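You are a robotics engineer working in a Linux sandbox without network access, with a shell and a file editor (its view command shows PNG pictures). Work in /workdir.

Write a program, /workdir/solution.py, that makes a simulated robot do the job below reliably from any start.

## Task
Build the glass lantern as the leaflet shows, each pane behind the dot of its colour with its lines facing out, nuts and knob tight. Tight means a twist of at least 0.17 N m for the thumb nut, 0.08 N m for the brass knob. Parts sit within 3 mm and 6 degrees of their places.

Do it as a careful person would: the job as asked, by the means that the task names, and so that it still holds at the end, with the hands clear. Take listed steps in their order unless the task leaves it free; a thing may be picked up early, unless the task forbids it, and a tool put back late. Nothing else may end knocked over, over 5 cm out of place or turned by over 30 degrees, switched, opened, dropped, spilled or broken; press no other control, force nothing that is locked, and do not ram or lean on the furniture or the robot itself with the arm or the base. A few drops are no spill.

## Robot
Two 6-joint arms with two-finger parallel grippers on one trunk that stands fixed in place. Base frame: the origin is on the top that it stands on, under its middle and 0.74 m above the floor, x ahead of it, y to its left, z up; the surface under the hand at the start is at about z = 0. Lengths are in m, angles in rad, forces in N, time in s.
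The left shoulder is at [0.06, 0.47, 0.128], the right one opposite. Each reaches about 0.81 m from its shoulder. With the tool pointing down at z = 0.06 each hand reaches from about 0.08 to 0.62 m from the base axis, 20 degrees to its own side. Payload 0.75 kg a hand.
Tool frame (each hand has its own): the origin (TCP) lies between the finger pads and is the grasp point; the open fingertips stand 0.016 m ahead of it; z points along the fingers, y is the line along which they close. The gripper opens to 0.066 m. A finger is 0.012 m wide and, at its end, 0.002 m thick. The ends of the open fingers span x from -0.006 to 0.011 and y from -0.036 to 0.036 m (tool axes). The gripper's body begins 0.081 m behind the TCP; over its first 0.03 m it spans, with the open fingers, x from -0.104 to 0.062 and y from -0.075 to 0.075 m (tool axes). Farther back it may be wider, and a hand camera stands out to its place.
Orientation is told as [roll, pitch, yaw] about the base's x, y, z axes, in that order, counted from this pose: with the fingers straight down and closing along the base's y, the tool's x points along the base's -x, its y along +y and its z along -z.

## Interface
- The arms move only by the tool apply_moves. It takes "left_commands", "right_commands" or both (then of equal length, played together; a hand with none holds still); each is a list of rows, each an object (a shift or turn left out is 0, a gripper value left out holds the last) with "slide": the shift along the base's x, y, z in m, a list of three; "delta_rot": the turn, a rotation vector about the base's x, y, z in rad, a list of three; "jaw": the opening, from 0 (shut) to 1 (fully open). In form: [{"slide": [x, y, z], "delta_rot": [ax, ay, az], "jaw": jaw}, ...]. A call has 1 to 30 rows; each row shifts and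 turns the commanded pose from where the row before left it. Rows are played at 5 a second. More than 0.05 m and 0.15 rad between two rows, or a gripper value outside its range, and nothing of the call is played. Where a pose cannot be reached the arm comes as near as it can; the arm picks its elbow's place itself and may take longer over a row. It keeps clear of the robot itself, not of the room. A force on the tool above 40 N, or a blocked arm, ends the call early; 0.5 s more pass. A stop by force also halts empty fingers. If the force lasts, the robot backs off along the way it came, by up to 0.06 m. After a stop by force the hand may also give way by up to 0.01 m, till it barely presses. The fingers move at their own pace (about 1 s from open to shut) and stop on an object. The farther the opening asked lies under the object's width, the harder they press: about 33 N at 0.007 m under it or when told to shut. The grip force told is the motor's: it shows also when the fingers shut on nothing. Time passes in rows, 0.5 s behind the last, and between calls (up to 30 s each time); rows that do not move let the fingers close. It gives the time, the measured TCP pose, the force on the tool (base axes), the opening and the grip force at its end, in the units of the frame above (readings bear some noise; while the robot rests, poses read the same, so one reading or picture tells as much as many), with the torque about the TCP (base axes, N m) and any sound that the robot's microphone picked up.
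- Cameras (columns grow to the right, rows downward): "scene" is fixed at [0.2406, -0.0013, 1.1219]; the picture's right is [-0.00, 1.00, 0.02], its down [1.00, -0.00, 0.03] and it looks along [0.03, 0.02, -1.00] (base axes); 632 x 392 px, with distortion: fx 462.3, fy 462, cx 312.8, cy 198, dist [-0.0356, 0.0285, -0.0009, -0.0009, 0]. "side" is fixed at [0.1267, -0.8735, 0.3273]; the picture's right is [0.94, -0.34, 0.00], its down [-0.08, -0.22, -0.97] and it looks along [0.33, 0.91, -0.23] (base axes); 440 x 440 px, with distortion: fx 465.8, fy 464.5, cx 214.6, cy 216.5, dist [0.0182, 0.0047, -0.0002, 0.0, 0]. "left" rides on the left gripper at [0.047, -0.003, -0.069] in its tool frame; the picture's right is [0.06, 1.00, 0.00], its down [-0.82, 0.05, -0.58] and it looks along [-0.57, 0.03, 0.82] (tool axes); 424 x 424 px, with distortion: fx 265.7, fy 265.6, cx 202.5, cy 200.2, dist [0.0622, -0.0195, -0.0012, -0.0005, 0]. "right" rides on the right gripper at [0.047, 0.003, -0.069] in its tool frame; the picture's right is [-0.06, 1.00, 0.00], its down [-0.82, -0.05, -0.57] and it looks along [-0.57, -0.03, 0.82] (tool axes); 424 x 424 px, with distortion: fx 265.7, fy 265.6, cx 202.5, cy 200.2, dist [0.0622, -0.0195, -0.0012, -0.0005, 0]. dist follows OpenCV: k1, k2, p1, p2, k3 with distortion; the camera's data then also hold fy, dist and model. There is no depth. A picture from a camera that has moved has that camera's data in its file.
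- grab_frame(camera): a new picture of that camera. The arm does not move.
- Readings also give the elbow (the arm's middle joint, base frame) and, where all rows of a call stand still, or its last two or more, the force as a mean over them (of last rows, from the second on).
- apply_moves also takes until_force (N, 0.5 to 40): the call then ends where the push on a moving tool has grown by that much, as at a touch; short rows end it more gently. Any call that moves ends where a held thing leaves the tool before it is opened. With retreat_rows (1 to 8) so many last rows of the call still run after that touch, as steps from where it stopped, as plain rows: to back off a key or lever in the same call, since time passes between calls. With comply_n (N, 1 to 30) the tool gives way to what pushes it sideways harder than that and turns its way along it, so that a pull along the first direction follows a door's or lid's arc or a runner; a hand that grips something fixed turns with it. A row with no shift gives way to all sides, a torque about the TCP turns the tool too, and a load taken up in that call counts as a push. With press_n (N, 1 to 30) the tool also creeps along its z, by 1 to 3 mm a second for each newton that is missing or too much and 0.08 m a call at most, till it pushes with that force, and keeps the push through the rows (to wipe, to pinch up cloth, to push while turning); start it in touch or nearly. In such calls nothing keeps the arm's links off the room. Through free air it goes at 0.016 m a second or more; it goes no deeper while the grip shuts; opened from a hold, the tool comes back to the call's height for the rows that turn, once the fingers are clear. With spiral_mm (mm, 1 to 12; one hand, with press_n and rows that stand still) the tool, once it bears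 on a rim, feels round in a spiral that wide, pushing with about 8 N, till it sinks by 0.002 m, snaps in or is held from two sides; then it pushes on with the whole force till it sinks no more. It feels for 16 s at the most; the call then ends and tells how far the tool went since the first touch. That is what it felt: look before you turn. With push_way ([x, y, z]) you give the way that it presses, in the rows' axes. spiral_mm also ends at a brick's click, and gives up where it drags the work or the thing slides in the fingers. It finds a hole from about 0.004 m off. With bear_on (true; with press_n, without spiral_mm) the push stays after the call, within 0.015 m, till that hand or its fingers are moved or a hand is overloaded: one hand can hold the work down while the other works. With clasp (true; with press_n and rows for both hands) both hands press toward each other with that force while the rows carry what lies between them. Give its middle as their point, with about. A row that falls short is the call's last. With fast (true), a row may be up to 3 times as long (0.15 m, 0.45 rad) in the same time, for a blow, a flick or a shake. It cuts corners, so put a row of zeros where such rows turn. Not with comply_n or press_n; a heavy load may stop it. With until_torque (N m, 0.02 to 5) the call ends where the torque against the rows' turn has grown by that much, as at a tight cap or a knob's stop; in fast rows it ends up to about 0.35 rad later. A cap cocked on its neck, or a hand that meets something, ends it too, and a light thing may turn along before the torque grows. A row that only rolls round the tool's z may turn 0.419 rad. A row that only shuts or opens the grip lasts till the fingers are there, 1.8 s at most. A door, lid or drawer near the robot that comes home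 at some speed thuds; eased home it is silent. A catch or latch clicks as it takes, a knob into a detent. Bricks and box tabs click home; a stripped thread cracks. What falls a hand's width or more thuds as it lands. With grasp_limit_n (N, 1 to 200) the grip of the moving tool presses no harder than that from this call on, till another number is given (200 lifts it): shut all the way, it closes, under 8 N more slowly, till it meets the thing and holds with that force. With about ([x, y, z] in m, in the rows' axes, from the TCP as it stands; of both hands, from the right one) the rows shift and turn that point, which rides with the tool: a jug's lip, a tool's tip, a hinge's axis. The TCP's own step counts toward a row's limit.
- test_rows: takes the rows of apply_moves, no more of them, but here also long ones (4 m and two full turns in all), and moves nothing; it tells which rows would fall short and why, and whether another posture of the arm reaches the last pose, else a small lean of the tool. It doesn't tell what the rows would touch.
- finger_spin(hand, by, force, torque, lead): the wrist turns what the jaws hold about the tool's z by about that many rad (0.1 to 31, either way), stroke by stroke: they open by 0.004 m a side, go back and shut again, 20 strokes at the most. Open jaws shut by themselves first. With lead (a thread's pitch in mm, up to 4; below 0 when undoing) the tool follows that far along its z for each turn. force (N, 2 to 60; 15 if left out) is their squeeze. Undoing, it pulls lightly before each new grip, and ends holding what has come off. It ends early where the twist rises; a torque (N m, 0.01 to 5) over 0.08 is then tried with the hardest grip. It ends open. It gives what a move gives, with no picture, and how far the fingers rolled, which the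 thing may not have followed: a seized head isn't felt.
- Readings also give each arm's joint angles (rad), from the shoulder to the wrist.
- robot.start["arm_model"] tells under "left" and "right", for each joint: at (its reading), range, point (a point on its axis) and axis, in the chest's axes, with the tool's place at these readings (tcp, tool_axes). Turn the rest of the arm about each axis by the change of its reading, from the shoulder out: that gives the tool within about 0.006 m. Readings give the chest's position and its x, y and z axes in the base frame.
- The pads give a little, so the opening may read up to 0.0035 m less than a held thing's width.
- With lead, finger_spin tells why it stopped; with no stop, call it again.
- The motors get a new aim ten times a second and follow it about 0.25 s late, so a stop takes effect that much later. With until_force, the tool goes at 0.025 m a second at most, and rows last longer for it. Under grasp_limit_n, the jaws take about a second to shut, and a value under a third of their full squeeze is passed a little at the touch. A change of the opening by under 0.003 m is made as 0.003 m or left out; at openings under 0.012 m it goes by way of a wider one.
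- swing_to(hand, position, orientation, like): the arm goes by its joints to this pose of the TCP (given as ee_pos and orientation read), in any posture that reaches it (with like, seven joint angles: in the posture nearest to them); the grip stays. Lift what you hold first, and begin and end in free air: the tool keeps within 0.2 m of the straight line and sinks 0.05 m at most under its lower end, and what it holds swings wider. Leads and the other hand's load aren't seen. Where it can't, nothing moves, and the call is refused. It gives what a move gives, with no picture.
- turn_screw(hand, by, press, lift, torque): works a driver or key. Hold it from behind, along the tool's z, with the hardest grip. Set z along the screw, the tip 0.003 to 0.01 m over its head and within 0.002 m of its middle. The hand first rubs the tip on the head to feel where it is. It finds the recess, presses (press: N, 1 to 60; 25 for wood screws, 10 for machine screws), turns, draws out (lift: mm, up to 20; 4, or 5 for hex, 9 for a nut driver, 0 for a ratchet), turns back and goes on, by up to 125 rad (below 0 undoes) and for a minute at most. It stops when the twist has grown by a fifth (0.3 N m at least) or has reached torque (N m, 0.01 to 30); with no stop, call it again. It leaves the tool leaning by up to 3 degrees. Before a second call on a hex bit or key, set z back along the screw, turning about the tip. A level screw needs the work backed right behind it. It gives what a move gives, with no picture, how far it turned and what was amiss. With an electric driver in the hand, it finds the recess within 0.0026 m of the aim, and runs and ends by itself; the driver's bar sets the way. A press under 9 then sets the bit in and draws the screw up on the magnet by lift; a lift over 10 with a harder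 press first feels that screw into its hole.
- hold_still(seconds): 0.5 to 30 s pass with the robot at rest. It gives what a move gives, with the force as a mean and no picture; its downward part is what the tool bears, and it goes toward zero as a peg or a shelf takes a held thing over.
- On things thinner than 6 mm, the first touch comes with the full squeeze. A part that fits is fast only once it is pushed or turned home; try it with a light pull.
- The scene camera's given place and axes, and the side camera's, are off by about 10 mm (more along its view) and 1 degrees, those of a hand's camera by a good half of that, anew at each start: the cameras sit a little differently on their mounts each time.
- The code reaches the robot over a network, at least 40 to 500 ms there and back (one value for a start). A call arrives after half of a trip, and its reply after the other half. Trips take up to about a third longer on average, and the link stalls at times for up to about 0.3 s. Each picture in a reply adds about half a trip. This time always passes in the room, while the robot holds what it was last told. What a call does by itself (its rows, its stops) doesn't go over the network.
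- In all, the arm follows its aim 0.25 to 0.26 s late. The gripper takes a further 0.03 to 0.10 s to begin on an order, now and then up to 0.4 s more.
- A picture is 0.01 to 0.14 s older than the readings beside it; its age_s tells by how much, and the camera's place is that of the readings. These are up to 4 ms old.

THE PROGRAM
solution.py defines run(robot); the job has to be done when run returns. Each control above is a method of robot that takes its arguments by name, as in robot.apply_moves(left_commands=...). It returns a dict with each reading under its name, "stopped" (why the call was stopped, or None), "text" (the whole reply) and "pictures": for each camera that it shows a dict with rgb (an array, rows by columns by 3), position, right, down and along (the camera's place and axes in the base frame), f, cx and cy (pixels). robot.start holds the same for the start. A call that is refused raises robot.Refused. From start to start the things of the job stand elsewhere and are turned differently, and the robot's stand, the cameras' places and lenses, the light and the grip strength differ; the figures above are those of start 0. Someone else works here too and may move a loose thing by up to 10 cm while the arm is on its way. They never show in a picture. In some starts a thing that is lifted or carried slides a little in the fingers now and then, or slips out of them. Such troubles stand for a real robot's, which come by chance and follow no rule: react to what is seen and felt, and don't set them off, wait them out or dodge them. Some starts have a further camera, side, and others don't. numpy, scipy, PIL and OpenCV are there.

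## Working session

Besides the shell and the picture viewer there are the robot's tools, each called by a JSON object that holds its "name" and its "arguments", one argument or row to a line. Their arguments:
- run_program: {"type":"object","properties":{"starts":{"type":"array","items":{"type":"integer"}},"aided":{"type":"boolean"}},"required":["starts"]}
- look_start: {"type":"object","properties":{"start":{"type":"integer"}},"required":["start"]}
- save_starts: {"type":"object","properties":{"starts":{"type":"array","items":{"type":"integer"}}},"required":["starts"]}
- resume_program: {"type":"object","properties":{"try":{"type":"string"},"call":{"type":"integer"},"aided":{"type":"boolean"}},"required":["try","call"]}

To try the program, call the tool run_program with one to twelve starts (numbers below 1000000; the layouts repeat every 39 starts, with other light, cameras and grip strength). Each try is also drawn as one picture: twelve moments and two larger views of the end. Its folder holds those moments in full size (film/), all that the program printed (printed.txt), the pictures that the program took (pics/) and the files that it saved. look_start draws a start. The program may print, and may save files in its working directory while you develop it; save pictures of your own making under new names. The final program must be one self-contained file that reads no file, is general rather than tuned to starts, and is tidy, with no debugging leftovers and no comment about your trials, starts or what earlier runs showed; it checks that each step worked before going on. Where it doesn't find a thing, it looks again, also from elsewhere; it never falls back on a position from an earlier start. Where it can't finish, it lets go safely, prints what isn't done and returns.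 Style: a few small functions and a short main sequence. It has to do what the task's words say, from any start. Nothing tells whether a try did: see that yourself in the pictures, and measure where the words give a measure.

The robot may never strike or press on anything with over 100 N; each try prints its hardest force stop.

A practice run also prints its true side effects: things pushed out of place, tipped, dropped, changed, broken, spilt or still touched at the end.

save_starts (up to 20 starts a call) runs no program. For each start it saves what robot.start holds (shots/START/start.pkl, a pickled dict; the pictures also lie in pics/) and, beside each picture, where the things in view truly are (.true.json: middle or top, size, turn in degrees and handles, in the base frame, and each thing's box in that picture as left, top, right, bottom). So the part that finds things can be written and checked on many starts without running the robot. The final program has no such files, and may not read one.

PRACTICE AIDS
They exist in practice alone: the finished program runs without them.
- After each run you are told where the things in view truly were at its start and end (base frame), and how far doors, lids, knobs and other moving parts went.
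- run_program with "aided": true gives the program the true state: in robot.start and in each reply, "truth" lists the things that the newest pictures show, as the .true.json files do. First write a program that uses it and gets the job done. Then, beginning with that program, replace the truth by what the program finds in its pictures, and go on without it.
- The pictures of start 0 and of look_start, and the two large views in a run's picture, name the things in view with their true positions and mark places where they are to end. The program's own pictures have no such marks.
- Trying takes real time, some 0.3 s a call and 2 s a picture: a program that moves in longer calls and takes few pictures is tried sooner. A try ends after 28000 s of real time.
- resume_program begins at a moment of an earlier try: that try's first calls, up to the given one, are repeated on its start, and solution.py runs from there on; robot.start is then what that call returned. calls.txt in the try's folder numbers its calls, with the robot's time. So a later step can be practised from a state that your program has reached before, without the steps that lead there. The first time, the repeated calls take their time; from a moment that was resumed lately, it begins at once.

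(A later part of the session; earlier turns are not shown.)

```bash
cd /workdir; cat src/g_find.py
```

```text
# ---------------------------------------------------------------- finding things

Look = collections.namedtuple("Look", "count levels top radius tint share")
LOOKS = {
    "base": Look(1, [0], 0.017, BASE_RADIUS, (-0.12, -0.2, -0.8), 0.6),
    "ring": Look(1, [0, 0.016], RING_HEIGHT, RING_RADIUS, (0.15, -0.05, -0.8), 0.4),
    "post": Look(6, [0, 0.014], POST_HEIGHT, 0.012, (0.19, -0.03, -1.15), 0.5),
    "pane": Look(6, [0.012], PANE_HEIGHT, 0.003, None, 0.47),
    "cap": Look(1, [0], 0.0075, 0.034, (0.55, 0.3, -0.6), 0.55),
    "candle": Look(1, [0], 0.0485, 0.02, (-0.13, -0.19, 0.2), 0.5),
    "cup": Look(1, [0], 0.032, 0.0235, (-0.06, -0.09, -0.14), 0.33),
    "nut": Look(3, [0, 0.014], 0.012, 0.0125, (0.05, 0.4, -0.15), 0.55),
    "knob": Look(1, [0], 0.02, 0.0125, (0.09, 0.45, -0.35), 0.55),
}
BRASS = ("nut", "knob")
SLANTS = {"nut": 0.6, "knob": 0.25}
HUES = {"red": -0.1, "orange": 0.95, "yellow": 1.55, "green": 2.2, "blue": -2.05, "purple": -1.2}
LEAFLET = (0.19, 0.42, 0.21)


def wood_tint(view):
    """The tint of the table top in a view: that of the brighter half of what it shows at table level."""
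    cells = CELLS[20:260:4, 20:-20:4].reshape(-1, 3)
    uv = view.project(cells[view.shows(cells)])
    if len(uv) < 20:
        uv = np.argwhere(view.unhidden[::8, ::8] > 0.9)[:, ::-1] * 8
    tints = tint_of(sample(view.image, uv[None])[0])
    return np.median(tints[tints[:, 2] >= np.median(tints[:, 2])], axis=0)


class Survey:
    """Views from above, laid over each other on level planes: what is at a plane's height comes out sharp."""

    def __init__(self, views):
        self.views, self.layers = views, {}
        for view in views:
            view.wood = wood_tint(view)

    def from_above(self, height):
        """For each view: its picture on the plane, and how well it sees each cell."""
        cells = cv2.resize(CELLS, None, fx=0.2, fy=0.2, interpolation=cv2.INTER_AREA) + height * Z
        for view in self.views:
            ray = view.pose[:3, 3] - cells
            weight = 0.09 * ray[..., 2] ** 4 / norm(ray, axis=2) ** 6
            maps = cv2.resize(np.dstack([view.project(cells), weight]).astype(np.float32), CELLS.shape[1::-1])
            yield view, sample(view.image, maps), maps[..., 2] * sample(view.unhidden, maps).clip(0, 1)

    def layer(self, height):
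        """The mean grain and the mean tint, against the wood's, on a plane."""
        if height not in self.layers:
            total, weights = 0, 0.02
            for view, image, weight in self.from_above(height):
                total = total + np.dstack([grain_of(image, 0.3), tint_of(image) - view.wood]) * weight[..., None]
                weights = weights + weight
            self.layers[height] = np.split(total / weights[..., None], [2], axis=2)
        return self.layers[height]

    def covered(self):
        """The cells where the views agree that something other than the bare table is seen."""
        odd, weights = 0, 0.002
        for view, image, weight in self.from_above(0.004):
            red, green, bright = np.moveaxis(cv2.GaussianBlur(tint_of(image) - view.wood, (0, 0), 1), -1, 0)
            odd = odd + weight * ((abs(red - 0.25 * green) > 0.06) | (abs(green - 0.1) > 0.27) | (bright < -0.8))
            weights = weights + weight
        return odd > 0.6 * weights

    def nearest(self, point, count):
        """The views that show a point best."""
        views = [view for view in self.views if view.shows(point[None])[0] and norm(view.pose[:3, 3] - point) < 0.65]
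        return sorted(views, key=lambda view: norm((view.pose[:3, 3] - point) * [1.5, 1.5, 1]))[:count]

    def tints(self, points):
        """The tints of some neighbouring points in each of the nearest views."""
        views = [view for view in self.nearest(points.mean(0), 9) if view.shows(points).all()][:5]
        return np.array([tint_of(sample(view.image, view.project(points)[None])[0]) - view.wood for view in views]
                        or [0 * points])


def votes(grain, outline, yaws=(0,)):
    """For each cell, how much of a level outline lies on edges when its origin is there, and at which yaw."""
    size, maps = int(norm(outline[:, :2], axis=1).max() / CELL) + 2, []
    for yaw in yaws:
        kernels = np.zeros((2, 2 * size + 1, 2 * size + 1), np.float32)
        points, normals = (outline[:, i:i + 3] @ rot(Z * yaw).T for i in (0, 6))
        for (x, y, _), (nx, ny, _) in zip((points / CELL).round().astype(int) + size, normals):
            kernels[:, x, y] += np.array([ny * ny - nx * nx, 2 * nx * ny]) / len(outline)
        maps.append(sum(cv2.filter2D(grain[..., i].copy(), -1, kernels[i], borderType=cv2.BORDER_CONSTANT) for i in (0, 1)))
    return np.max(maps, axis=0), np.array(yaws)[np.argmax(maps, axis=0)]


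def disc_mean(image, radius):
    disc = cv2.getStructuringElement(cv2.MORPH_ELLIPSE, (2 * int(radius / CELL) + 1,) * 2).astype(np.float32)
    return cv2.filter2D(image, -1, disc / disc.sum())


def peaks(score, count):
    spots = np.argwhere(score == ndimage.maximum_filter(score, 17))
    return [tuple(spot) for spot in spots[np.argsort(-score[tuple(spots.T)])[:count]]]


def proposals(survey, kind, count):
    """Likely poses of a kind of part, the likeliest first, each with its score."""
    look, found = LOOKS[kind], []
    for level in look.levels:
        grain, tint = survey.layer(level + look.top)
        if kind == "pane":
            top = np.vstack([segment(side * Y - 0.028 * X, side * Y + 0.028 * X, Y, 28) for side in (0.003, -0.003)])
            score, yaw = votes(grain, top, np.arange(0, np.pi, np.pi / 30))
            score += 0.4 * norm(disc_mean(tint, 0.002)[..., :2], axis=2).clip(0, 0.7)
        else:
            score, yaw = votes(grain, circle(look.radius, 0, 120))
            score -= norm((disc_mean(tint, 0.8 * look.radius) - look.tint) * [1, 0.7, 0.4], axis=2)
        found += [(score[spot], upright(CELLS[spot] + level * Z, yaw[spot])) for spot in peaks(score, count)]
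    return sorted(found, key=lambda pair: -pair[0])[:count]


def has_hole(survey, T, top):
    """Whether the middle of a brass part's top is much darker than the rest of it."""
    spots = np.vstack([circle(r, top, 8)[:, :3] for r in (0.0007, 0.002, 0.0035, 0.007)])
    brightness = survey.tints(carry(T, spots))[..., 2]
    return np.median(np.median(brightness[:, 24:], axis=1) - brightness[:, :24].min(1)) > 0.55


def is_clear(survey, T, top):
    """Whether the wood's own colour shows through a part."""
    red, _, bright = np.median(survey.tints(carry(T, circle(0.014, top, 12)[:, :3])), axis=(0, 1))
    return -0.2 < red < 0.06 and bright > -0.6


def groove_mark(view, T):
    """How clearly a groove shows in a post's top where its pose has none."""
    corners = np.array([(-0.0107, 0.0035), (-0.006, 0.0035), (-0.006, -0.0035), (-0.0107, -0.0035)])
    corners, steps = np.c_[corners, np.full(4, POST_HEIGHT)], []
    for a, b in zip(corners, corners[1:]):
        wall, across = np.linspace(a, b, 6)[1:-1], 0.0013 * np.cross(b - a, Z) / norm(b - a)
        sides = tint_of(sample(view.image, view.project(carry(T, np.array([wall + across, wall - across]))))).mean(1)
        steps.append(norm(sides[0] - sides[1]))
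    return np.sqrt(steps).mean()


def groove_turn(sights):
    """The turn that puts both grooves of a post right, given views with poses that have at least one right."""
    return min((0, 2 * SIXTH, -2 * SIXTH), key=lambda turn: sum(groove_mark(view, T @ upright(0 * Z, turn)) for view, T in sights))


def best_fit(views, part, starts):
    """Fits a resting part to the views from each start. Gives the best pose, and each view's own pose and share."""
    freedom = [0.003, 0.003, 0.002, FIXED, FIXED, 0.2 if HANDLING[part.kind].turns or part.lying else FIXED]
    T = max((fit(views, part, T, freedom, pose(T[:3, 3]), (4, 3, 2)) for T in starts), key=lambda x: x[1])[0]
    return T, *zip(*[fit([view], part, T, [0.0015] * 3 + [FIXED] * 3, spans=(3, 2, 2))[:2] for view in views])


def examine(survey, kind, T):
    """Fits a standing part to the nearest views; gives its pose and the share of its outline that they show."""
    views = survey.nearest(carry(T, LOOKS[kind].top * Z), 4)
    yaws = {"post": np.arange(12) * np.pi / 6, "ring": np.arange(20) * SIXTH / 20}.get(kind, [0])
    T, poses, shares = best_fit(views, Part(kind, T), [T @ upright(0 * Z, yaw) for yaw in yaws])
    if kind == "post":
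        T = T @ upright(0 * Z, groove_turn(list(zip(views, poses))))
    return T, np.mean(shares) * is_genuine(survey, kind, T, np.mean(shares))


def examine_lying(survey, kind, T):
    """The same for a part that has fallen on its side."""
    look = LOOKS[kind]
    views = survey.nearest(carry(T, look.top * Z), 4)
    toppled = pose(0.012 * Z, rot(Y * np.pi / 2)) @ pose(-0.6 * look.top * Z)
    starts = [upright([*T[:2, 3], level], yaw) @ toppled for level in look.levels for yaw in np.arange(16) * np.pi / 8]
    starts = [scan(views, SHAPES[kind], start, [0.009, 0.009, 0], count=1)[0] for start in starts]
    T, _, shares = best_fit(views, Part(kind, toppled), starts)
    return T, np.mean(shares)


def is_genuine(survey, kind, T, share):
    """Tells a part whose outline fits by this share from the things that look like it."""
    top = LOOKS[kind].top
    if kind not in BRASS:
        return kind != "cup" or is_clear(survey, T, top)
    if share < LOOKS[kind].share or has_hole(survey, T, top) != (kind == "nut"):
        return False
    return share > 0.8 or all(examine_lying(survey, other, T)[1] < share for other in BRASS)


def find_parts(bench, survey, kind, examine):
    """Looks for the parts of a kind that are still missing, wherever nothing else is known to be."""
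    look, found = LOOKS[kind], []
    missing = look.count - len(bench.seated(kind) + bench.loose(kind))
    for score, T in proposals(survey, kind, 4 * look.count + 8) if missing else ():
        top = carry(T, look.top * Z)
        if score > -0.05 and all(solid.distance(top) > 0.004 for solid in bench.obstacles()):
            if apart(T, bench.base.pose) > BASE_RADIUS and survey.nearest(top, 1):
                T, share = examine(survey, kind, T)
                found += [(share + score / 2, T)] if share > look.share else []
    parts = []
    for _, T in sorted(found, key=lambda pair: -pair[0]):
        if all(apart(T, part.pose) > 0.02 for part in parts):
            parts.append(Part(kind, T))
    bench.parts += parts[:missing]


def name_colours(tints, names):
    """Gives each of the tints another of the names, by its hue."""
    misfit = [[abs(wrap(bearing(tint) - HUES[name])) ** 2 for name in names] for tint in tints]
    return [names[index] for index in linear_sum_assignment(misfit)[1]]


def pane_colours(survey, panes, names):
    tops = segment([-0.02, 0, PANE_HEIGHT], [0.02, 0, PANE_HEIGHT], Y, 9)[:, :3]
    return name_colours([np.median(survey.tints(carry(pane.pose, tops)), axis=(0, 1)) for pane in panes], names)


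def lines_on(view, T):
    """How clearly thin upright lines show near the top of the face that looks along a pane's y axis."""
    face = np.arange(-0.023, 0.0231, 0.0005)[:, None, None] * X + 0.003 * Y + np.arange(0.076, 0.092, 0.002)[:, None] * Z
    profile = np.log(sample(view.image, view.project(carry(T, face))).clip(0) + 20).mean((1, 2))
    return np.sort(np.abs(profile - ndimage.median_filter(profile, 17, mode="nearest")))[-8:].mean()


def read_dots(survey, base):
    spot = circle(0.003, BASE_TOP, 6)[:, :3]
    tints = [np.median(survey.tints(carry(base.pose, spot + 0.08 * heading(k * SIXTH))), axis=(0, 1)) for k in range(6)]
    return name_colours(tints, COLOURS)


def rod_lengths(survey, base):
    """For each rod, how clearly it goes on above the height of the short ones."""
    scores = np.zeros(6)
    for view, k in itertools.product(survey.views, range(6)):
        stretch = Shape(lambda eye: flanks([(0.003, 0.134), (0.003, 0.141)], eye, 4, at=RODS[k]))
        _, uv, normal, _ = outline_in(view, stretch, base.pose)
        for (u, v), (nx, ny) in zip(uv.round().astype(int), normal):
            scores[k] += view.grain[v, u] @ [nx * nx - ny * ny, 2 * nx * ny]
    return scores


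def landmarks(bench, *without):
    """The parts by whose edges the lantern is told, and the solids of all the others."""
    marks = [part for part in bench.built if part.kind in ("base", "post", "ring", "cap") and part not in without]
    return marks, solids_of(part for part in bench.parts if part not in marks + list(without))


def find_lantern(bench, survey):
    """Finds anew where the base stands with all that is built on it."""
    yaw, trials = bearing(bench.base.pose[:3, 0]), []
    spots = [bench.base.pose] + [T for _, T in proposals(survey, "base", 4)]
    for turn, spot in itertools.product(np.array([0, 1, -1, 2, -2, 3]) * SIXTH / 7, spots):
        bench.shift_lantern(upright(spot[:3, 3], yaw + turn) @ inv(bench.base.pose))
        views, (marks, others) = survey.nearest(carry(spot, 0.05 * Z), 5), landmarks(bench)
        if views:
            body = Body(bench.built, bench.base.pose, [0.01, 0.01, 0.001, FIXED, FIXED, 0.1])
            hits, _ = adjust(views, marks, [body], (8, 5, 3, 3), others)
            trials.append((share_of(np.concatenate(hits)), bench.base.pose))
            if trials[-1][0] > 0.6:
                break
    bench.shift_lantern(max(trials, key=lambda trial: trial[0])[1] @ inv(bench.base.pose))


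def find_wall(survey):
    """The wall behind the table: the last long straight edge across it."""
    edge = np.vstack([segment(0.25 * side * Y, 0.52 * side * Y, X, 100) for side in (1, -1)])
    score, yaw = (values[:, len(CELLS[0]) // 2] for values in votes(survey.layer(0)[0], edge, np.arange(-4, 5) * 0.007))
    row = np.argmax(score * (CELLS[:, 0, 0] > 0.62))
    return box((0, 0.1), (-1, 1), (0, 0.7)).at(upright(CELLS[row, 0, 0] * X, yaw[row]))


def find_leaflet(survey):
    """The leaflet's stand, a tent whose foot is a rectangle of white card."""
    depth, width, height = LEAFLET
    grain, tint = survey.layer(0)
    foot = np.vstack([segment(-width / 2 * Y, width / 2 * Y, X, 200)] + [
        segment(side * Y, side * Y + depth * X, Y, 80) for side in (width / 2, -width / 2)])
    score, yaw = votes(grain, foot, np.arange(-0.3, 0.301, 0.015))
    card = cv2.boxFilter((tint[..., 1] < -0.15) * (tint[..., 2] > -0.6) * 1.0, -1, (int(width / CELL), 40), anchor=(-1, 0))
    spot = peaks(score + 0.5 * card, 1)[0]
    tent = Solid([(x, y, z) for x, z in ((0, 0), (depth, 0), (0.65 * depth, height)) for y in (-width / 2, width / 2)])
    return tent.at(upright(CELLS[spot], yaw[spot]))


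def find_clutter(bench, survey):
    """For each cell, the distance to whatever else covers the table: holders, and things that are no part of the job."""
    mask = survey.covered()
    for solid in bench.fixtures + solids_of(part for part in bench.parts if part.pose[2, 3] < 0.006):
        mask[mask] = solid.distance(CELLS[mask] + solid.points[:, 2].min() * Z + 0.001 * Z) > 0.01
    return CELL * ndimage.distance_transform_edt(~ndimage.binary_opening(mask, np.ones((7, 7))))


def survey_poses(arm, round_):
    """Where a hand goes to look over its half of the table; each round looks from somewhat other places."""
    inward = -np.sign(arm.shoulder[1])
    fan = np.array([76, 50, 24, -2]) - 9 * (round_ % 2)
    stations = [(0.42, 0.29, 0, a) for a in fan] + [(0.2, 0.29, 0, a) for a in fan[::-1]] + [(0.47, 0.29, 2.5, a) for a in fan]
    stations += [(0.23, 0.22, 2.7, a) for a in fan[::-1]]
    swing = -0.35 * (round_ % 3)
    return [arm.within_reach(pose(arm.shoulder * [1, 1, 0] + radius * heading(inward * np.radians(angle)) + height * Z,
                                  tool_axes(inward * (np.radians(angle) + turn + swing))))
            for radius, height, turn, angle in stations]


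def take_stock(bench):
    """Looks over the whole table, and finds anew every part that is not yet in its place."""
    views = []
    for arm in bench.arms:
        for T in survey_poses(arm, bench.surveys):
            if arm.reaches(T) and gap(hand(T, OPEN), bench.fixtures) > 0.02:
                travel(bench, arm, T, opening=OPEN)
                views.append(snap(arm))
    bench.surveys += 1
    read_table(bench, Survey(views))


def read_table(bench, survey):
    bench.walls = [find_wall(survey), find_leaflet(survey)]
    bench.parts = bench.built
    find_lantern(bench, survey)
    for kind in LOOKS:
        find_parts(bench, survey, kind, examine)
    for kind in BRASS:
        find_parts(bench, survey, kind, examine_lying)
    if bench.loose("pane"):
        left = [colour for colour in COLOURS if colour not in [pane.colour for pane in bench.seated("pane")]]
        for pane, colour in zip(bench.loose("pane"), pane_colours(survey, bench.loose("pane"), left)):
            pane.colour = colour
    bench.clutter = find_clutter(bench, survey)
```

```bash
cd /workdir; cat src/b_arm.py src/f_bench.py
```

```text
# ---------------------------------------------------------------- the arms

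JOINT_LOW = np.array([-3.0, -1.5, 0.2, -2.8, 0.3, -3.02])
JOINT_HIGH = np.array([3.0, 1.36, 2.8, 2.8, 2.12, 3.02])
WRIST_REACH = 0.595
OPEN = 0.066
FINGER = Solid([(x * half, y, z) for half, ys, z in [(0.0065, (0, 0.002), 0.016), (0.03, (0.002, 0.025), -0.048),
                                                     (0.022, (0.002, 0.028), -0.081)] for x in (-1, 1) for y in ys])
HAND = [box((-0.033, 0.033), (-0.078, 0.078), (-0.112, -0.081)),
        box((-0.045, 0.045), (-0.05, 0.05), (-0.24, -0.112)),
        box((0.03, 0.063), (-0.013, 0.013), (-0.11, -0.066)),
        box((-0.105, -0.03), (-0.025, 0.025), (-0.15, -0.09))]
HAND_POINTS = np.vstack([FINGER.points * [side, side, 1] + side * 0.03 * Y for side in (1, -1)] + [part.points for part in HAND])


def fingers(T, opening):
    return [FINGER.at(T @ pose(side * opening / 2 * Y, np.diag([side, side, 1]))) for side in (1, -1)]


def hand(T, opening):
    return fingers(T, opening) + [solid.at(T) for solid in HAND]


def friction(q):
    """The middle and the half width of the band within which a joint does not follow its command."""
    forearm = np.sin(q[1] + q[2])
    load = np.sin(q[1]) + forearm
    return (np.array([0, 3.8 * forearm - 18 * load, -6.8 * forearm, 0, 0, 0]) / 1000,
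            np.array([2.2, 4.3 + 10.5 * load, 8.5, 1.7, 4.5, 2]) / 1000)


def give(q):
    """How far the commands must lie beyond the joints for each newton that the upright tool pushes down with."""
    forearm = np.sin(q[1] + q[2])
    return np.array([0, np.sin(q[1]) + forearm, forearm, 0, 0, 0]) * 0.0023


def rows_between(A, B):
    slide, turn = B[:3, 3] - A[:3, 3], six_of(B @ inv(A))[3:]
    count = 1 + int(max(norm(slide) / 0.048, norm(turn) / 0.145))
    return [{"slide": list(slide / count), "delta_rot": list(turn / count)} for _ in range(count)]


class Arm:
    """One arm, moved in true poses: its joint offsets and its friction are made up for here."""

    def __init__(self, robot, side):
        self.robot, self.side = robot, side
        model = robot.start["arm_model"][side]
        chain = np.vstack([np.array(model["point"])[[1, 3, 5]], model["tcp"]])
        self.shoulder = chain[0] + robot.start["chest position"]
        self.links = norm(np.diff(chain, axis=0), axis=1)
        self.foot = lathe([(0.117, 0), (0.117, 0.07), (0.09, 0.095)], self.shoulder * [1, 1, 0], 24)
        self.offsets, self.shift = np.zeros(6), np.zeros(3)
        self.sightings = []
        self.held = None
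        self.grip = None
        self.read(robot.start)
        self.bracket = inv(self.tcp) @ camera_pose(robot.start["pictures"][side])
        self.mount = self.bracket
        self.aim = self.resting_aim

    def forward(self, q):
        T = pose(self.shoulder, rot(Z * q[0]) @ rot(Y * q[1])) @ pose(Z * self.links[0], rot(Y * q[2]))
        return T @ pose(Z * self.links[1], rot(Z * q[3]) @ rot(Y * q[4])) @ pose(Z * self.links[2], rot(Z * q[5]))

    def wrist(self, T):
        return T[:3, 3] - self.links[2] * T[:3, 2] - self.shoulder

    def joints(self, T):
        wrist, (upper, fore, _) = self.wrist(T), self.links
        elbow = np.arccos(np.clip((wrist @ wrist - upper ** 2 - fore ** 2) / (2 * upper * fore), -1, 1))
        pitch = np.arctan2(norm(wrist[:2]), wrist[2]) - np.arctan2(fore * np.sin(elbow), upper + fore * np.cos(elbow))
        M = (rot(Z * bearing(wrist)) @ rot(Y * (pitch + elbow))).T @ T[:3, :3]
        return np.array([bearing(wrist), pitch, elbow, np.arctan2(M[1, 2], M[0, 2]),
                         np.arccos(np.clip(M[2, 2], -1, 1)), np.arctan2(M[2, 1], -M[2, 0])])

    def readings_for(self, T):
        return wrap(self.joints(T) - self.offsets)

    def reaches(self, T):
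        """Whether the joints allow a pose, and the robot does not take it to be too near the arm's own foot."""
        q = self.readings_for(T)
        if self.foot.distance(T[:3, 3]) < 0.1 and self.foot.distance(carry(self.forward(q), HAND_POINTS)).min() < 0:
            return False
        return norm(self.wrist(T)) < WRIST_REACH + 0.001 and (JOINT_LOW < q).all() and (q < JOINT_HIGH).all()

    def within_reach(self, T, pivot=None):
        """The pose, tipped about the pivot just as far as the arm's length and the bend of its wrist need."""
        pivot = T[:3, 3] if pivot is None else pivot
        for _ in range(40):
            wrist = self.wrist(T)
            excess = norm(wrist) - WRIST_REACH
            if excess > 1e-4:
                gain = np.cross(wrist / norm(wrist), wrist + self.shoulder - pivot) * [1, 1, 0]
                T = turned_about(T, pivot, gain / norm(gain) * min(0.05, excess / norm(gain)))
                continue
            q = self.joints(T)
            overbent = q[4] - self.offsets[4] - JOINT_HIGH[4]
            if overbent < 0:
                break
            T = turned_about(T, pivot, T[:3, :3] @ rot(-q[5] * Z) @ Y * -min(0.05, overbent + 0.002))
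        return T

    def span(self, points):
        """The level distance from the shoulder."""
        return norm((points - self.shoulder)[..., :2], axis=-1)

    def radial(self, position):
        return bearing(position - self.shoulder)

    @property
    def tcp(self):
        return self.forward(self.q + self.offsets)

    @property
    def resting_aim(self):
        """About where the robot itself sets the joints' commands, at the start and after a stop."""
        return self.q + 1.2 * friction(self.q)[0]

    def read(self, reply):
        axes = Rotation.from_euler("xyz", reply[self.side + "_orientation"]).as_matrix() @ DOWN
        self.reading = pose(reply[self.side + "_ee_pos"], axes)
        self.q = self.joints(pose(self.shift) @ self.reading)
        self.opening = reply[self.side + "_gripper_width"]
        self.reply = reply
        self.carry_along()

    def carry_along(self):
        if self.held:
            self.held.pose = self.tcp @ self.grip

    def attitude(self, T):
        """A pose as position, lean and an azimuth that counts whole turns the way the wrist joint does."""
        lean, q = lean_of(T), self.readings_for(T)
        azimuth = bearing((rot(-lean) @ T[:3, :3] @ DOWN)[:, 0])
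        return np.r_[T[:3, 3], lean, q[0] - q[5] + wrap(azimuth - q[0] + q[5])]

    def line(self, A, B, stride=0.035):
        """Evenly spaced poses from A (left out) to B."""
        a, b = self.attitude(A), self.attitude(B)
        count = 1 + int(max(norm((b - a)[:3]) / stride, norm((b - a)[3:]) / 0.12))
        return [self.within_reach(pose(s[:3], tool_axes(s[6], s[3:6]))) for s in np.linspace(a, b, count + 1)[1:]]

    def command(self, rows, **options):
        self.read(self.robot.apply_moves(**{self.side + "_commands": rows}, **options))
        if self.reply["stopped"] or "out of reach" in self.reply["text"]:
            self.aim = self.resting_aim
            return False
        return True

    def play(self, aims, opening=None, pause=1, **options):
        """Takes the joints' commands through the aims; tells whether nothing stopped it."""
        rows = []
        for aim in aims:
            rows += rows_between(self.forward(self.aim), self.forward(aim))
            self.aim = aim
        rows += [{"slide": [0, 0, 0]} for _ in range(pause)]
        if opening is not None:
            rows[0]["jaw"] = opening / OPEN
        return all(self.command(rows[first:first + 30], **options) for first in range(0, len(rows), 30))

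    def follow(self, path, opening=None, learn=0.3):
        """Moves through the poses, and learns this share of what the arm is left off the last one."""
        aims, q = [], self.q
        for T in path:
            goal = self.readings_for(T)
            sag, band = friction(goal)
            aims.append(goal + sag + np.clip(20 * (goal - q), -band, band))
            q = (q + goal) / 2
        if not self.play(aims, opening):
            raise Trouble(self.reply["stopped"] or "the %s arm does not get there" % self.side)
        self.aim = self.aim - learn * (goal - self.q)

    def go(self, *goals, stride=0.035, **options):
        """Moves in straight lines through the goals, easing into the last."""
        path = [self.tcp]
        for goal in goals:
            path += self.line(path[-1], goal, stride)
        a, b = self.attitude(path[-2]), self.attitude(path[-1])
        if norm(a - b) > 0.008:
            path[-1:-1] = [pose(s[:3], tool_axes(s[6], s[3:6])) for s in (b + 0.4 * (a - b), b + 0.1 * (a - b))]
        self.follow(path[1:], **options)

    def alight(self, T):
        """Comes down on a pose from above, the last of the way by what the readings show to be left."""
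        self.go(*[self.within_reach(lifted(T, height)) for height in (0.01, 0.0025)], stride=0.01)
        for _ in range(5):
            if (self.tcp - T)[2, 3] < 0.0009 or not self.play([self.aim + 0.8 * (self.readings_for(T) - self.q)]):
                break

    def relax(self):
        """Takes back any push, by commanding the pose that the arm is in."""
        self.play([self.q + friction(self.q)[0]])

    def jaws(self, opening, force=None):
        limit = {} if force is None else {"grasp_limit_n": force}
        self.command([{"jaw": opening / OPEN}], **limit)


# ---------------------------------------------------------------- the bench

CELL = 0.002
CELLS = np.dstack(np.meshgrid(np.arange(-0.03, 0.82, CELL), np.arange(-0.64, 0.64, CELL), [0.0], indexing="ij"))
LOW_THINGS = Solid([(x, y, z) for x in (-0.1, 0.9) for y in (-0.9, 0.9) for z in (0, 0.05)])


class Bench:
    """The arms, and all that is known to stand on the table."""

    def __init__(self, robot):
        self.arms = [Arm(robot, "left"), Arm(robot, "right")]
        self.base = Part("base", pose())
        self.parts, self.places, self.dots = [], [], []
        self.stands = [lathe([(0.046, 0), (0.046, 0.05)]), lathe([(0.022, 0), (0.022, 0.6)])]
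        self.stands += [lathe([(0.1, 0), (0.1, 0.07), (0.08, 0.1)], arm.shoulder * [1, 1, 0]) for arm in self.arms]
        self.walls = []
        self.clutter = np.ones(CELLS.shape[:2])
        self.surveys = 0
        self.builder, self.watcher, self.workpiece = self.arms[0], None, None
        self.mismatch = pose()

    @property
    def fixtures(self):
        return self.stands + self.walls

    def obstacles(self, *without):
        return self.fixtures + solids_of(part for part in self.parts if part not in without)

    def other(self, arm):
        return self.arms[arm is self.arms[0]]

    def nearer_arm(self, T):
        return min(self.arms, key=lambda arm: arm.span(T[:3, 3]))

    def loose(self, kind):
        return [part for part in self.parts if part.kind == kind and not part.seated]

    def seated(self, kind):
        return [part for part in self.parts if part.kind == kind and part.seated]

    @property
    def built(self):
        return [part for part in self.parts if part.seated]

    def from_clutter(self, points):
        """How far points on the table are from the holders and from things that are no part of the job."""
        cells = np.moveaxis((points - CELLS[0, 0])[..., :2] / CELL, -1, 0)
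        return ndimage.map_coordinates(self.clutter, cells, order=1, mode="nearest")

    def room(self, points, *without):
        """How far points on the table are from anything at all."""
        distances = [solid.distance(points + Z * 0.007) for solid in self.obstacles(*without)]
        return np.min(distances + [self.from_clutter(points)], axis=0)

    def shift_lantern(self, change):
        for part in self.built:
            part.pose = change @ part.pose


def load_of(arm, T, opening):
    """The hand and what it holds, at a pose, with room for that to slide down in the fingers."""
    held = [solid.at(lifted(T @ arm.grip, -slide)) for solid in arm.held.shape.solids for slide in (0, 0.012)] if arm.held else []
    return hand(T, opening) + held


def park_pose(arm):
    return pose(arm.shoulder * [1, 1.17, 0] + [0.19, 0, 0.28], tool_axes(0.0))


def route(bench, arm, goal):
    """Corners of a way to the goal that rises, crosses over everything and comes down."""
    other, start, ways = bench.other(arm), arm.tcp, []
    obstacles = bench.obstacles(arm.held) + [LOW_THINGS] + hand(other.tcp, other.opening)
    homeward = (park_pose(arm) - (start + goal) / 2)[:3, 3] * [1, 1, 0]
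    for detour, height in itertools.product((0 * X, homeward / 4, homeward / 2, 0.1 * X), (0.1, 0.15, 0.19, 0.23, 0.27, 0.31)):
        corners = [arm.within_reach(lifted(T, max(0, height - T[2, 3]))) for T in (start, goal)]
        if detour.any():
            line = arm.line(*corners)
            corners.insert(1, arm.within_reach(pose(detour) @ line[len(line) // 2]))
        path = [T for pair in zip(corners, corners[1:]) for T in arm.line(*pair)]
        room = 0.03
        for T in path:
            room = gap(load_of(arm, T, OPEN), obstacles, room) if arm.reaches(T) else -1
            if room < 0:
                break
        ways.append((room, corners))
        if room > 0.022:
            break
    room, corners = max(ways, key=lambda way: round(way[0] / 0.003))
    if room < 0:
        raise Trouble("no free way for the %s arm" % arm.side)
    return corners + [goal] * int(corners[-1][2, 3] > goal[2, 3] + 0.001)


def park(bench, arm):
    if apart(arm.tcp, park_pose(arm)) > 0.05:
        arm.go(*route(bench, arm, park_pose(arm)), opening=None if arm.held else OPEN)


def travel(bench, arm, goal, **options):
    bench.watcher = None
    park(bench, bench.other(arm))
    arm.go(*route(bench, arm, goal), **options)


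def first_free(bench, arm, poses, others=()):
    """The first of some poses that the open hand can take with room to spare."""
    obstacles = bench.obstacles() + [LOW_THINGS] + list(others)
    for T in poses:
        if arm.reaches(T) and (arm.wrist(T) + arm.shoulder)[0] > 0.03 and gap(hand(T, OPEN), obstacles) > 0.025:
            return T
    raise Trouble("the %s hand has no room to look from" % arm.side)
```

```bash
cd /workdir; cat src/i_base.py; cat tmp/p.sh; cat dev/hooks.py; ls; ls tries | tail -30
```

```text
# ---------------------------------------------------------------- the base: finding it, and bringing it within reach

STUDIES = [(0, 0, 0.3, 0.3), (0, 0, 0.6, 0.36), (1.4, 0, 0.3, 0.28), (-1.4, 0, 0.3, 0.28), (0, 0, 0, 0.25),
           (2.6, 0, 0.6, 0.28), (0.7, 1.2, 0.45, 0.27), (-0.7, -1.2, 0.45, 0.27)]
BASE_REACH = {"left": 0.535, "right": 0.465}
PULL_HEIGHT = 0.068
LANTERN_FREEDOM = [0.002, 0.002, 0.002, FIXED, FIXED, 0.01]


def spot_base(view, guess):
    """The base's pose as one view tells it, the share of its outline that was found and the information matrix."""
    base, freedom = Part("base", guess), [0.02] * 3 + [0.1] * 3
    best = fit([view], base, guess, freedom)
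    if best[1] < 0.85:
        for (_, T), turn in itertools.product(proposals(Survey([view]), "base", 3), np.arange(-3, 3) * SIXTH / 6):
            start = upright(T[:3, 3], bearing(guess[:3, 0]) + turn)
            best = max(best, fit([view], base, start, freedom, spans=(14, 8, 5, 3, 2, 2)), key=lambda x: x[1])
    T, share, information = best
    return T, share * (len(outline_in(view, base.shape, T)[0]) > 110), information


def study_pose(arm, base, azimuth, towards, lean, distance):
    target = carry(base.pose, BASE_TOP * Z)
    radial = arm.radial(target)
    T = viewpoint(arm, target, radial + azimuth, tipping(radial + towards, lean), distance)
    return arm.within_reach(lifted(T, max(0, 0.175 - T[2, 3])))


def find_base(bench):
    """Looks for the base from one place after another."""
    for arm in bench.arms:
        stations = [study_pose(arm, bench.base, *STUDIES[0])] * (bench.base in bench.parts)
        for T in stations + [survey_poses(arm, bench.surveys)[index] for index in (0, 7, 1, 8, 9, 6, 2)]:
            travel(bench, arm, T, opening=OPEN)
            T, share, _ = spot_base(snap(arm), bench.base.pose)
            if share > LOOKS["base"].share:
                bench.parts += [bench.base] * (bench.base not in bench.parts)
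                return bench.shift_lantern(upright(T[:3, 3] * [1, 1, 0], bearing(T[:3, 0])) @ inv(bench.base.pose))
    raise Trouble("the base is nowhere to be seen")


def study_base(bench):
    """Calibrates both arms on the base, and reads which rods are long and which dot is where."""
    base, views = bench.base, []
    bench.places.append(base.pose)
    for arm, study in itertools.product(bench.arms, STUDIES):
        T = study_pose(arm, base, *study)
        if arm.reaches(T) and gap(hand(T, OPEN), bench.fixtures) > 0.015:
            travel(bench, arm, T, opening=OPEN)
            view = snap(arm)
            T, share, information = spot_base(view, base.pose)
            if share > LOOKS["base"].share:
                if apart(T, base.pose) > (0.025 if len(arm.sightings) > 2 else 0.07):
                    raise Trouble("the base has moved")
                record_sighting(arm, view, T, information, len(bench.places) - 1)
                calibrate(bench.arms, bench.places)
                base.pose = bench.places[-1]
                views.append((arm, view))
    if min(sum(owner is arm for owner, _ in views) for arm in bench.arms) < 4:
        raise Trouble("the base was not seen well enough")
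    for arm, view in views:
        view.pose = arm.forward(arm.joints(view.told @ inv(arm.bracket)) + arm.offsets) @ arm.mount
        view.blinds = fingers(inv(arm.mount), OPEN)
    survey = Survey([view for _, view in views])
    if rod_lengths(survey, base) @ np.sign(np.array(ROD_TOPS) - np.mean(ROD_TOPS)) < 0:
        base.pose = base.pose @ upright(0 * Z, SIXTH)
    bench.dots = read_dots(survey, base)


def overreach(bench, spots):
    """How much too far from the shoulders, or too near the camera's pole, the base would stand at these spots."""
    return sum((arm.span(spots) - BASE_REACH[arm.side]).clip(0) for arm in bench.arms) + (0.195 - norm(spots, axis=-1)).clip(0)


def lane_for(bench):
    """Points along the best way for the base, to a place where both arms reach all over it."""
    start = bench.base.pose[:3, 3] * [1, 1, 0]
    movable = [part for part in bench.parts if part.pose[2, 3] < 0.006]
    ends = CELLS[95:155:2, 285:335].reshape(-1, 1, 1, 3)
    share = np.linspace(0, 1, 21)[:, None]
    bends = np.linspace(-0.04, 0.04, 5)[:, None, None] * Y * np.minimum(1, norm(ends - start, axis=-1, keepdims=True) / 0.15)
    lanes = start + share * (ends - start) + bends * np.sin(np.pi * share)
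    room = bench.room(lanes, *movable) - BASE_RADIUS
    squeeze = 0.3 * (0.015 - room).clip(0) + 3 * (0.004 - room).clip(0)
    length = norm(np.diff(lanes, axis=2), axis=-1).sum(-1)
    cost = overreach(bench, ends[:, 0]) + (squeeze - squeeze[..., :1]).max(-1) + 0.05 * length
    return lanes[np.unravel_index(np.argmin(cost), cost.shape)]


def clear_lane(bench, lane):
    """Moves the loose parts that stand in the base's way aside."""
    def from_lane(spots):
        return norm(spots[..., None, :2] - lane[:, :2], axis=-1).min(-1) - BASE_RADIUS

    for part in bench.parts:
        near = from_lane(part.pose[:3, 3])
        behind = near > apart(part.pose, bench.base.pose) - BASE_RADIUS - 0.002
        if not part.seated and part.pose[2, 3] < 0.006 and near < part.radius + 0.02 and not behind:
            owner = bench.nearer_arm(part.pose)
            shift_part(bench, part, lambda spots: 20 * (part.radius + 0.06 - from_lane(spots)).clip(0)
                       + 5 * (owner.span(spots) - 0.53).clip(0))


def pull_base(bench, shift):
    """Slides the base over the table by the rod that leads the way, gripped low so that nothing tips."""
    base, options = bench.base, []
    for arm, rod, side, skew in itertools.product(bench.arms, RODS, (1, -1), (0, -0.25, 0.25)):
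        astray = abs(wrap(bearing(base.pose[:3, :3] @ rod) - bearing(shift)))
        T = pose(carry(base.pose, rod + PULL_HEIGHT * Z), tool_axes(bearing(shift) + side * np.pi / 2 + skew))
        if astray < SIXTH:
            cost = sum(strain(arm, G, 0.1) for G in (T, pose(shift) @ T)) + crowding(bench, arm, base, pose(shift) @ T, 0.026)
            options.append((cost + 2 * astray + abs(skew) + crowding(bench, arm, None, T, 0.026), arm, inv(base.pose) @ T))
    cost, arm, hold = min(options, key=lambda option: option[0])
    if cost == np.inf:
        raise Trouble("no hand can get at the base's rods")
    travel(bench, arm, arm.within_reach(lifted(base.pose @ hold, 0.11), carry(base.pose @ hold, 0.075 * -Z)), opening=0.026)
    for height in (0.075, 0.035, 0):
        base.pose, share = refit(bench, [snap(arm)], base, LANTERN_FREEDOM, None, [0.008] * 3, [base.pose])
        if share < 0.5:
            raise Trouble("the base is no longer where it was seen")
        arm.go(arm.within_reach(lifted(base.pose @ hold, height)), stride=0.012)
    arm.jaws(0, 33)
    start, lag = arm.tcp, np.zeros(3)
    for share in (0.4, 1):
        arm.go(pose(share * shift + lag) @ start, stride=0.008, learn=0)
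        lag = 0.8 * (share * shift + (start - arm.tcp)[:3, 3]) * [1, 1, 0]
    arm.relax()
    bench.shift_lantern(pose((arm.tcp - start)[:3, 3] * [1, 1, 0]))
    arm.jaws(0.03)
    rise(arm, 0.11)


def place_base(bench):
    """Step one: the base stands where both arms reach it, and both are calibrated on it there."""
    find_base(bench)
    study_base(bench)
    take_stock(bench)
    for pulls in range(7):
        lane = lane_for(bench)
        if norm(lane[-1] - lane[0]) < 0.012 or overreach(bench, lane[0]) < overreach(bench, lane[-1]) + 0.005:
            break
        clear_lane(bench, lane)
        ahead = lane[norm(lane - lane[0], axis=1) < 0.08][-1]
        pull_base(bench, ahead - lane[0])
        find_base(bench)
    if pulls:
        study_base(bench)
        take_stock(bench)
    bench.base.shape = Shape(rods_outline, *SHAPES["base"].solids)
p () { awk -v a=$2 -v b=$3 '{n=$1; gsub(/[\[\]]/,"",n); if (n+0>=a && n+0<=b || $1=="Trouble:" && last>=a && last<=b) print; if (n+0>0) last=n+0}' runs/${R:-027}_start$1/printed.txt | sed 's/(the readings.*//; s/; the commanded.*//; s/ \+/ /g; s/ -0\.0\b/ 0/g; s/ 0\.0\b/ 0/g; s/ fit / /; s/ | base.*//' | cut -c1-${W:-130}; }
o () { grep -E "^[0-9]+ (RESULT|RECOVER|END)|Trouble|STOP|LEAVE|Not done" runs/${R:-027}_start$1/printed.txt | sed 's/; the commanded.*//; s/ \+/ /g; s/ deg, share//; s/RESULT //' | cut -c1-110 | tr '\n' ';'; echo; }


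# ================================================================ DEV
import pickle, base64, traceback, time, copy, zlib
np.set_printoptions(precision=4, suppress=True, linewidth=170)
LOG = []; REPLIES = []; CALLS = [0]
MM = np.array([1e3, 1e3, 1e3, 57.3, 57.3, 57.3])


class Proxy:
    def __init__(s, robot):
        s._r = robot; s.start = robot.start; s.Refused = robot.Refused

    def __getattr__(s, name):
        if name.startswith('__'): raise AttributeError(name)
        f = getattr(s._r, name)

        def call(**kw):
            r = f(**kw); CALLS[0] += 1
            q = dict(r); q['pictures'] = {k: dict(p, rgb=cv2.imencode('.png', p['rgb'])[1]) for k, p in (r.get('pictures') or {}).items()}
            REPLIES.append((CALLS[0], name, kw, q))
            if r.get('stopped'): print('  [%d] STOP' % CALLS[0], name, r['stopped'])
            return r
        return call


def note(kind, **kw):
    LOG.append(dict(kind=kind, call=CALLS[0], **kw))


def dump(robot):
    pickle.dump(dict(log=LOG, replies=REPLIES, start=dict(robot.start)), open('log.pkl', 'wb'))


def truth(robot, word):
    return [(np.array(t['centre']), np.radians(t['yaw']), t['name']) for t in robot.start['truth'] if word in t['name']]


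class _P(pickle.Pickler):
    def persistent_id(s, o):
        if isinstance(o, Proxy): return 'robot'
        if isinstance(o, type) and o.__name__ in ('Arm', 'Part', 'View', 'Bench', 'Solid', 'Shape') and globals().get(o.__name__) is o: return 'class ' + o.__name__
        if isinstance(o, np.ndarray) and o.size > 20000: return 'none'
        return None


def checkpoint(name, state):
    import io
    f = io.BytesIO(); _P(f).dump(state); note('checkpoint', name=name, blob=zlib.compress(f.getvalue()))
    print('== checkpoint', name, 'call', CALLS[0])


def restore(robot, blob):
    import io
    u = pickle.Unpickler(io.BytesIO(zlib.decompress(blob)))
    u.persistent_load = lambda k: robot if k == 'robot' else None if k == 'none' else globals()[k[6:]]
    return u.load()
__pycache__
build.sh
dev
dryall.sh
pics
py
runs
shots
solution.py
src
src_026
src_028
src_029
src_030
src_032
src_ctx4
start0
tmp
tools.py
tools_edit.pyls: cannot access 'tries': No such file or directory
```

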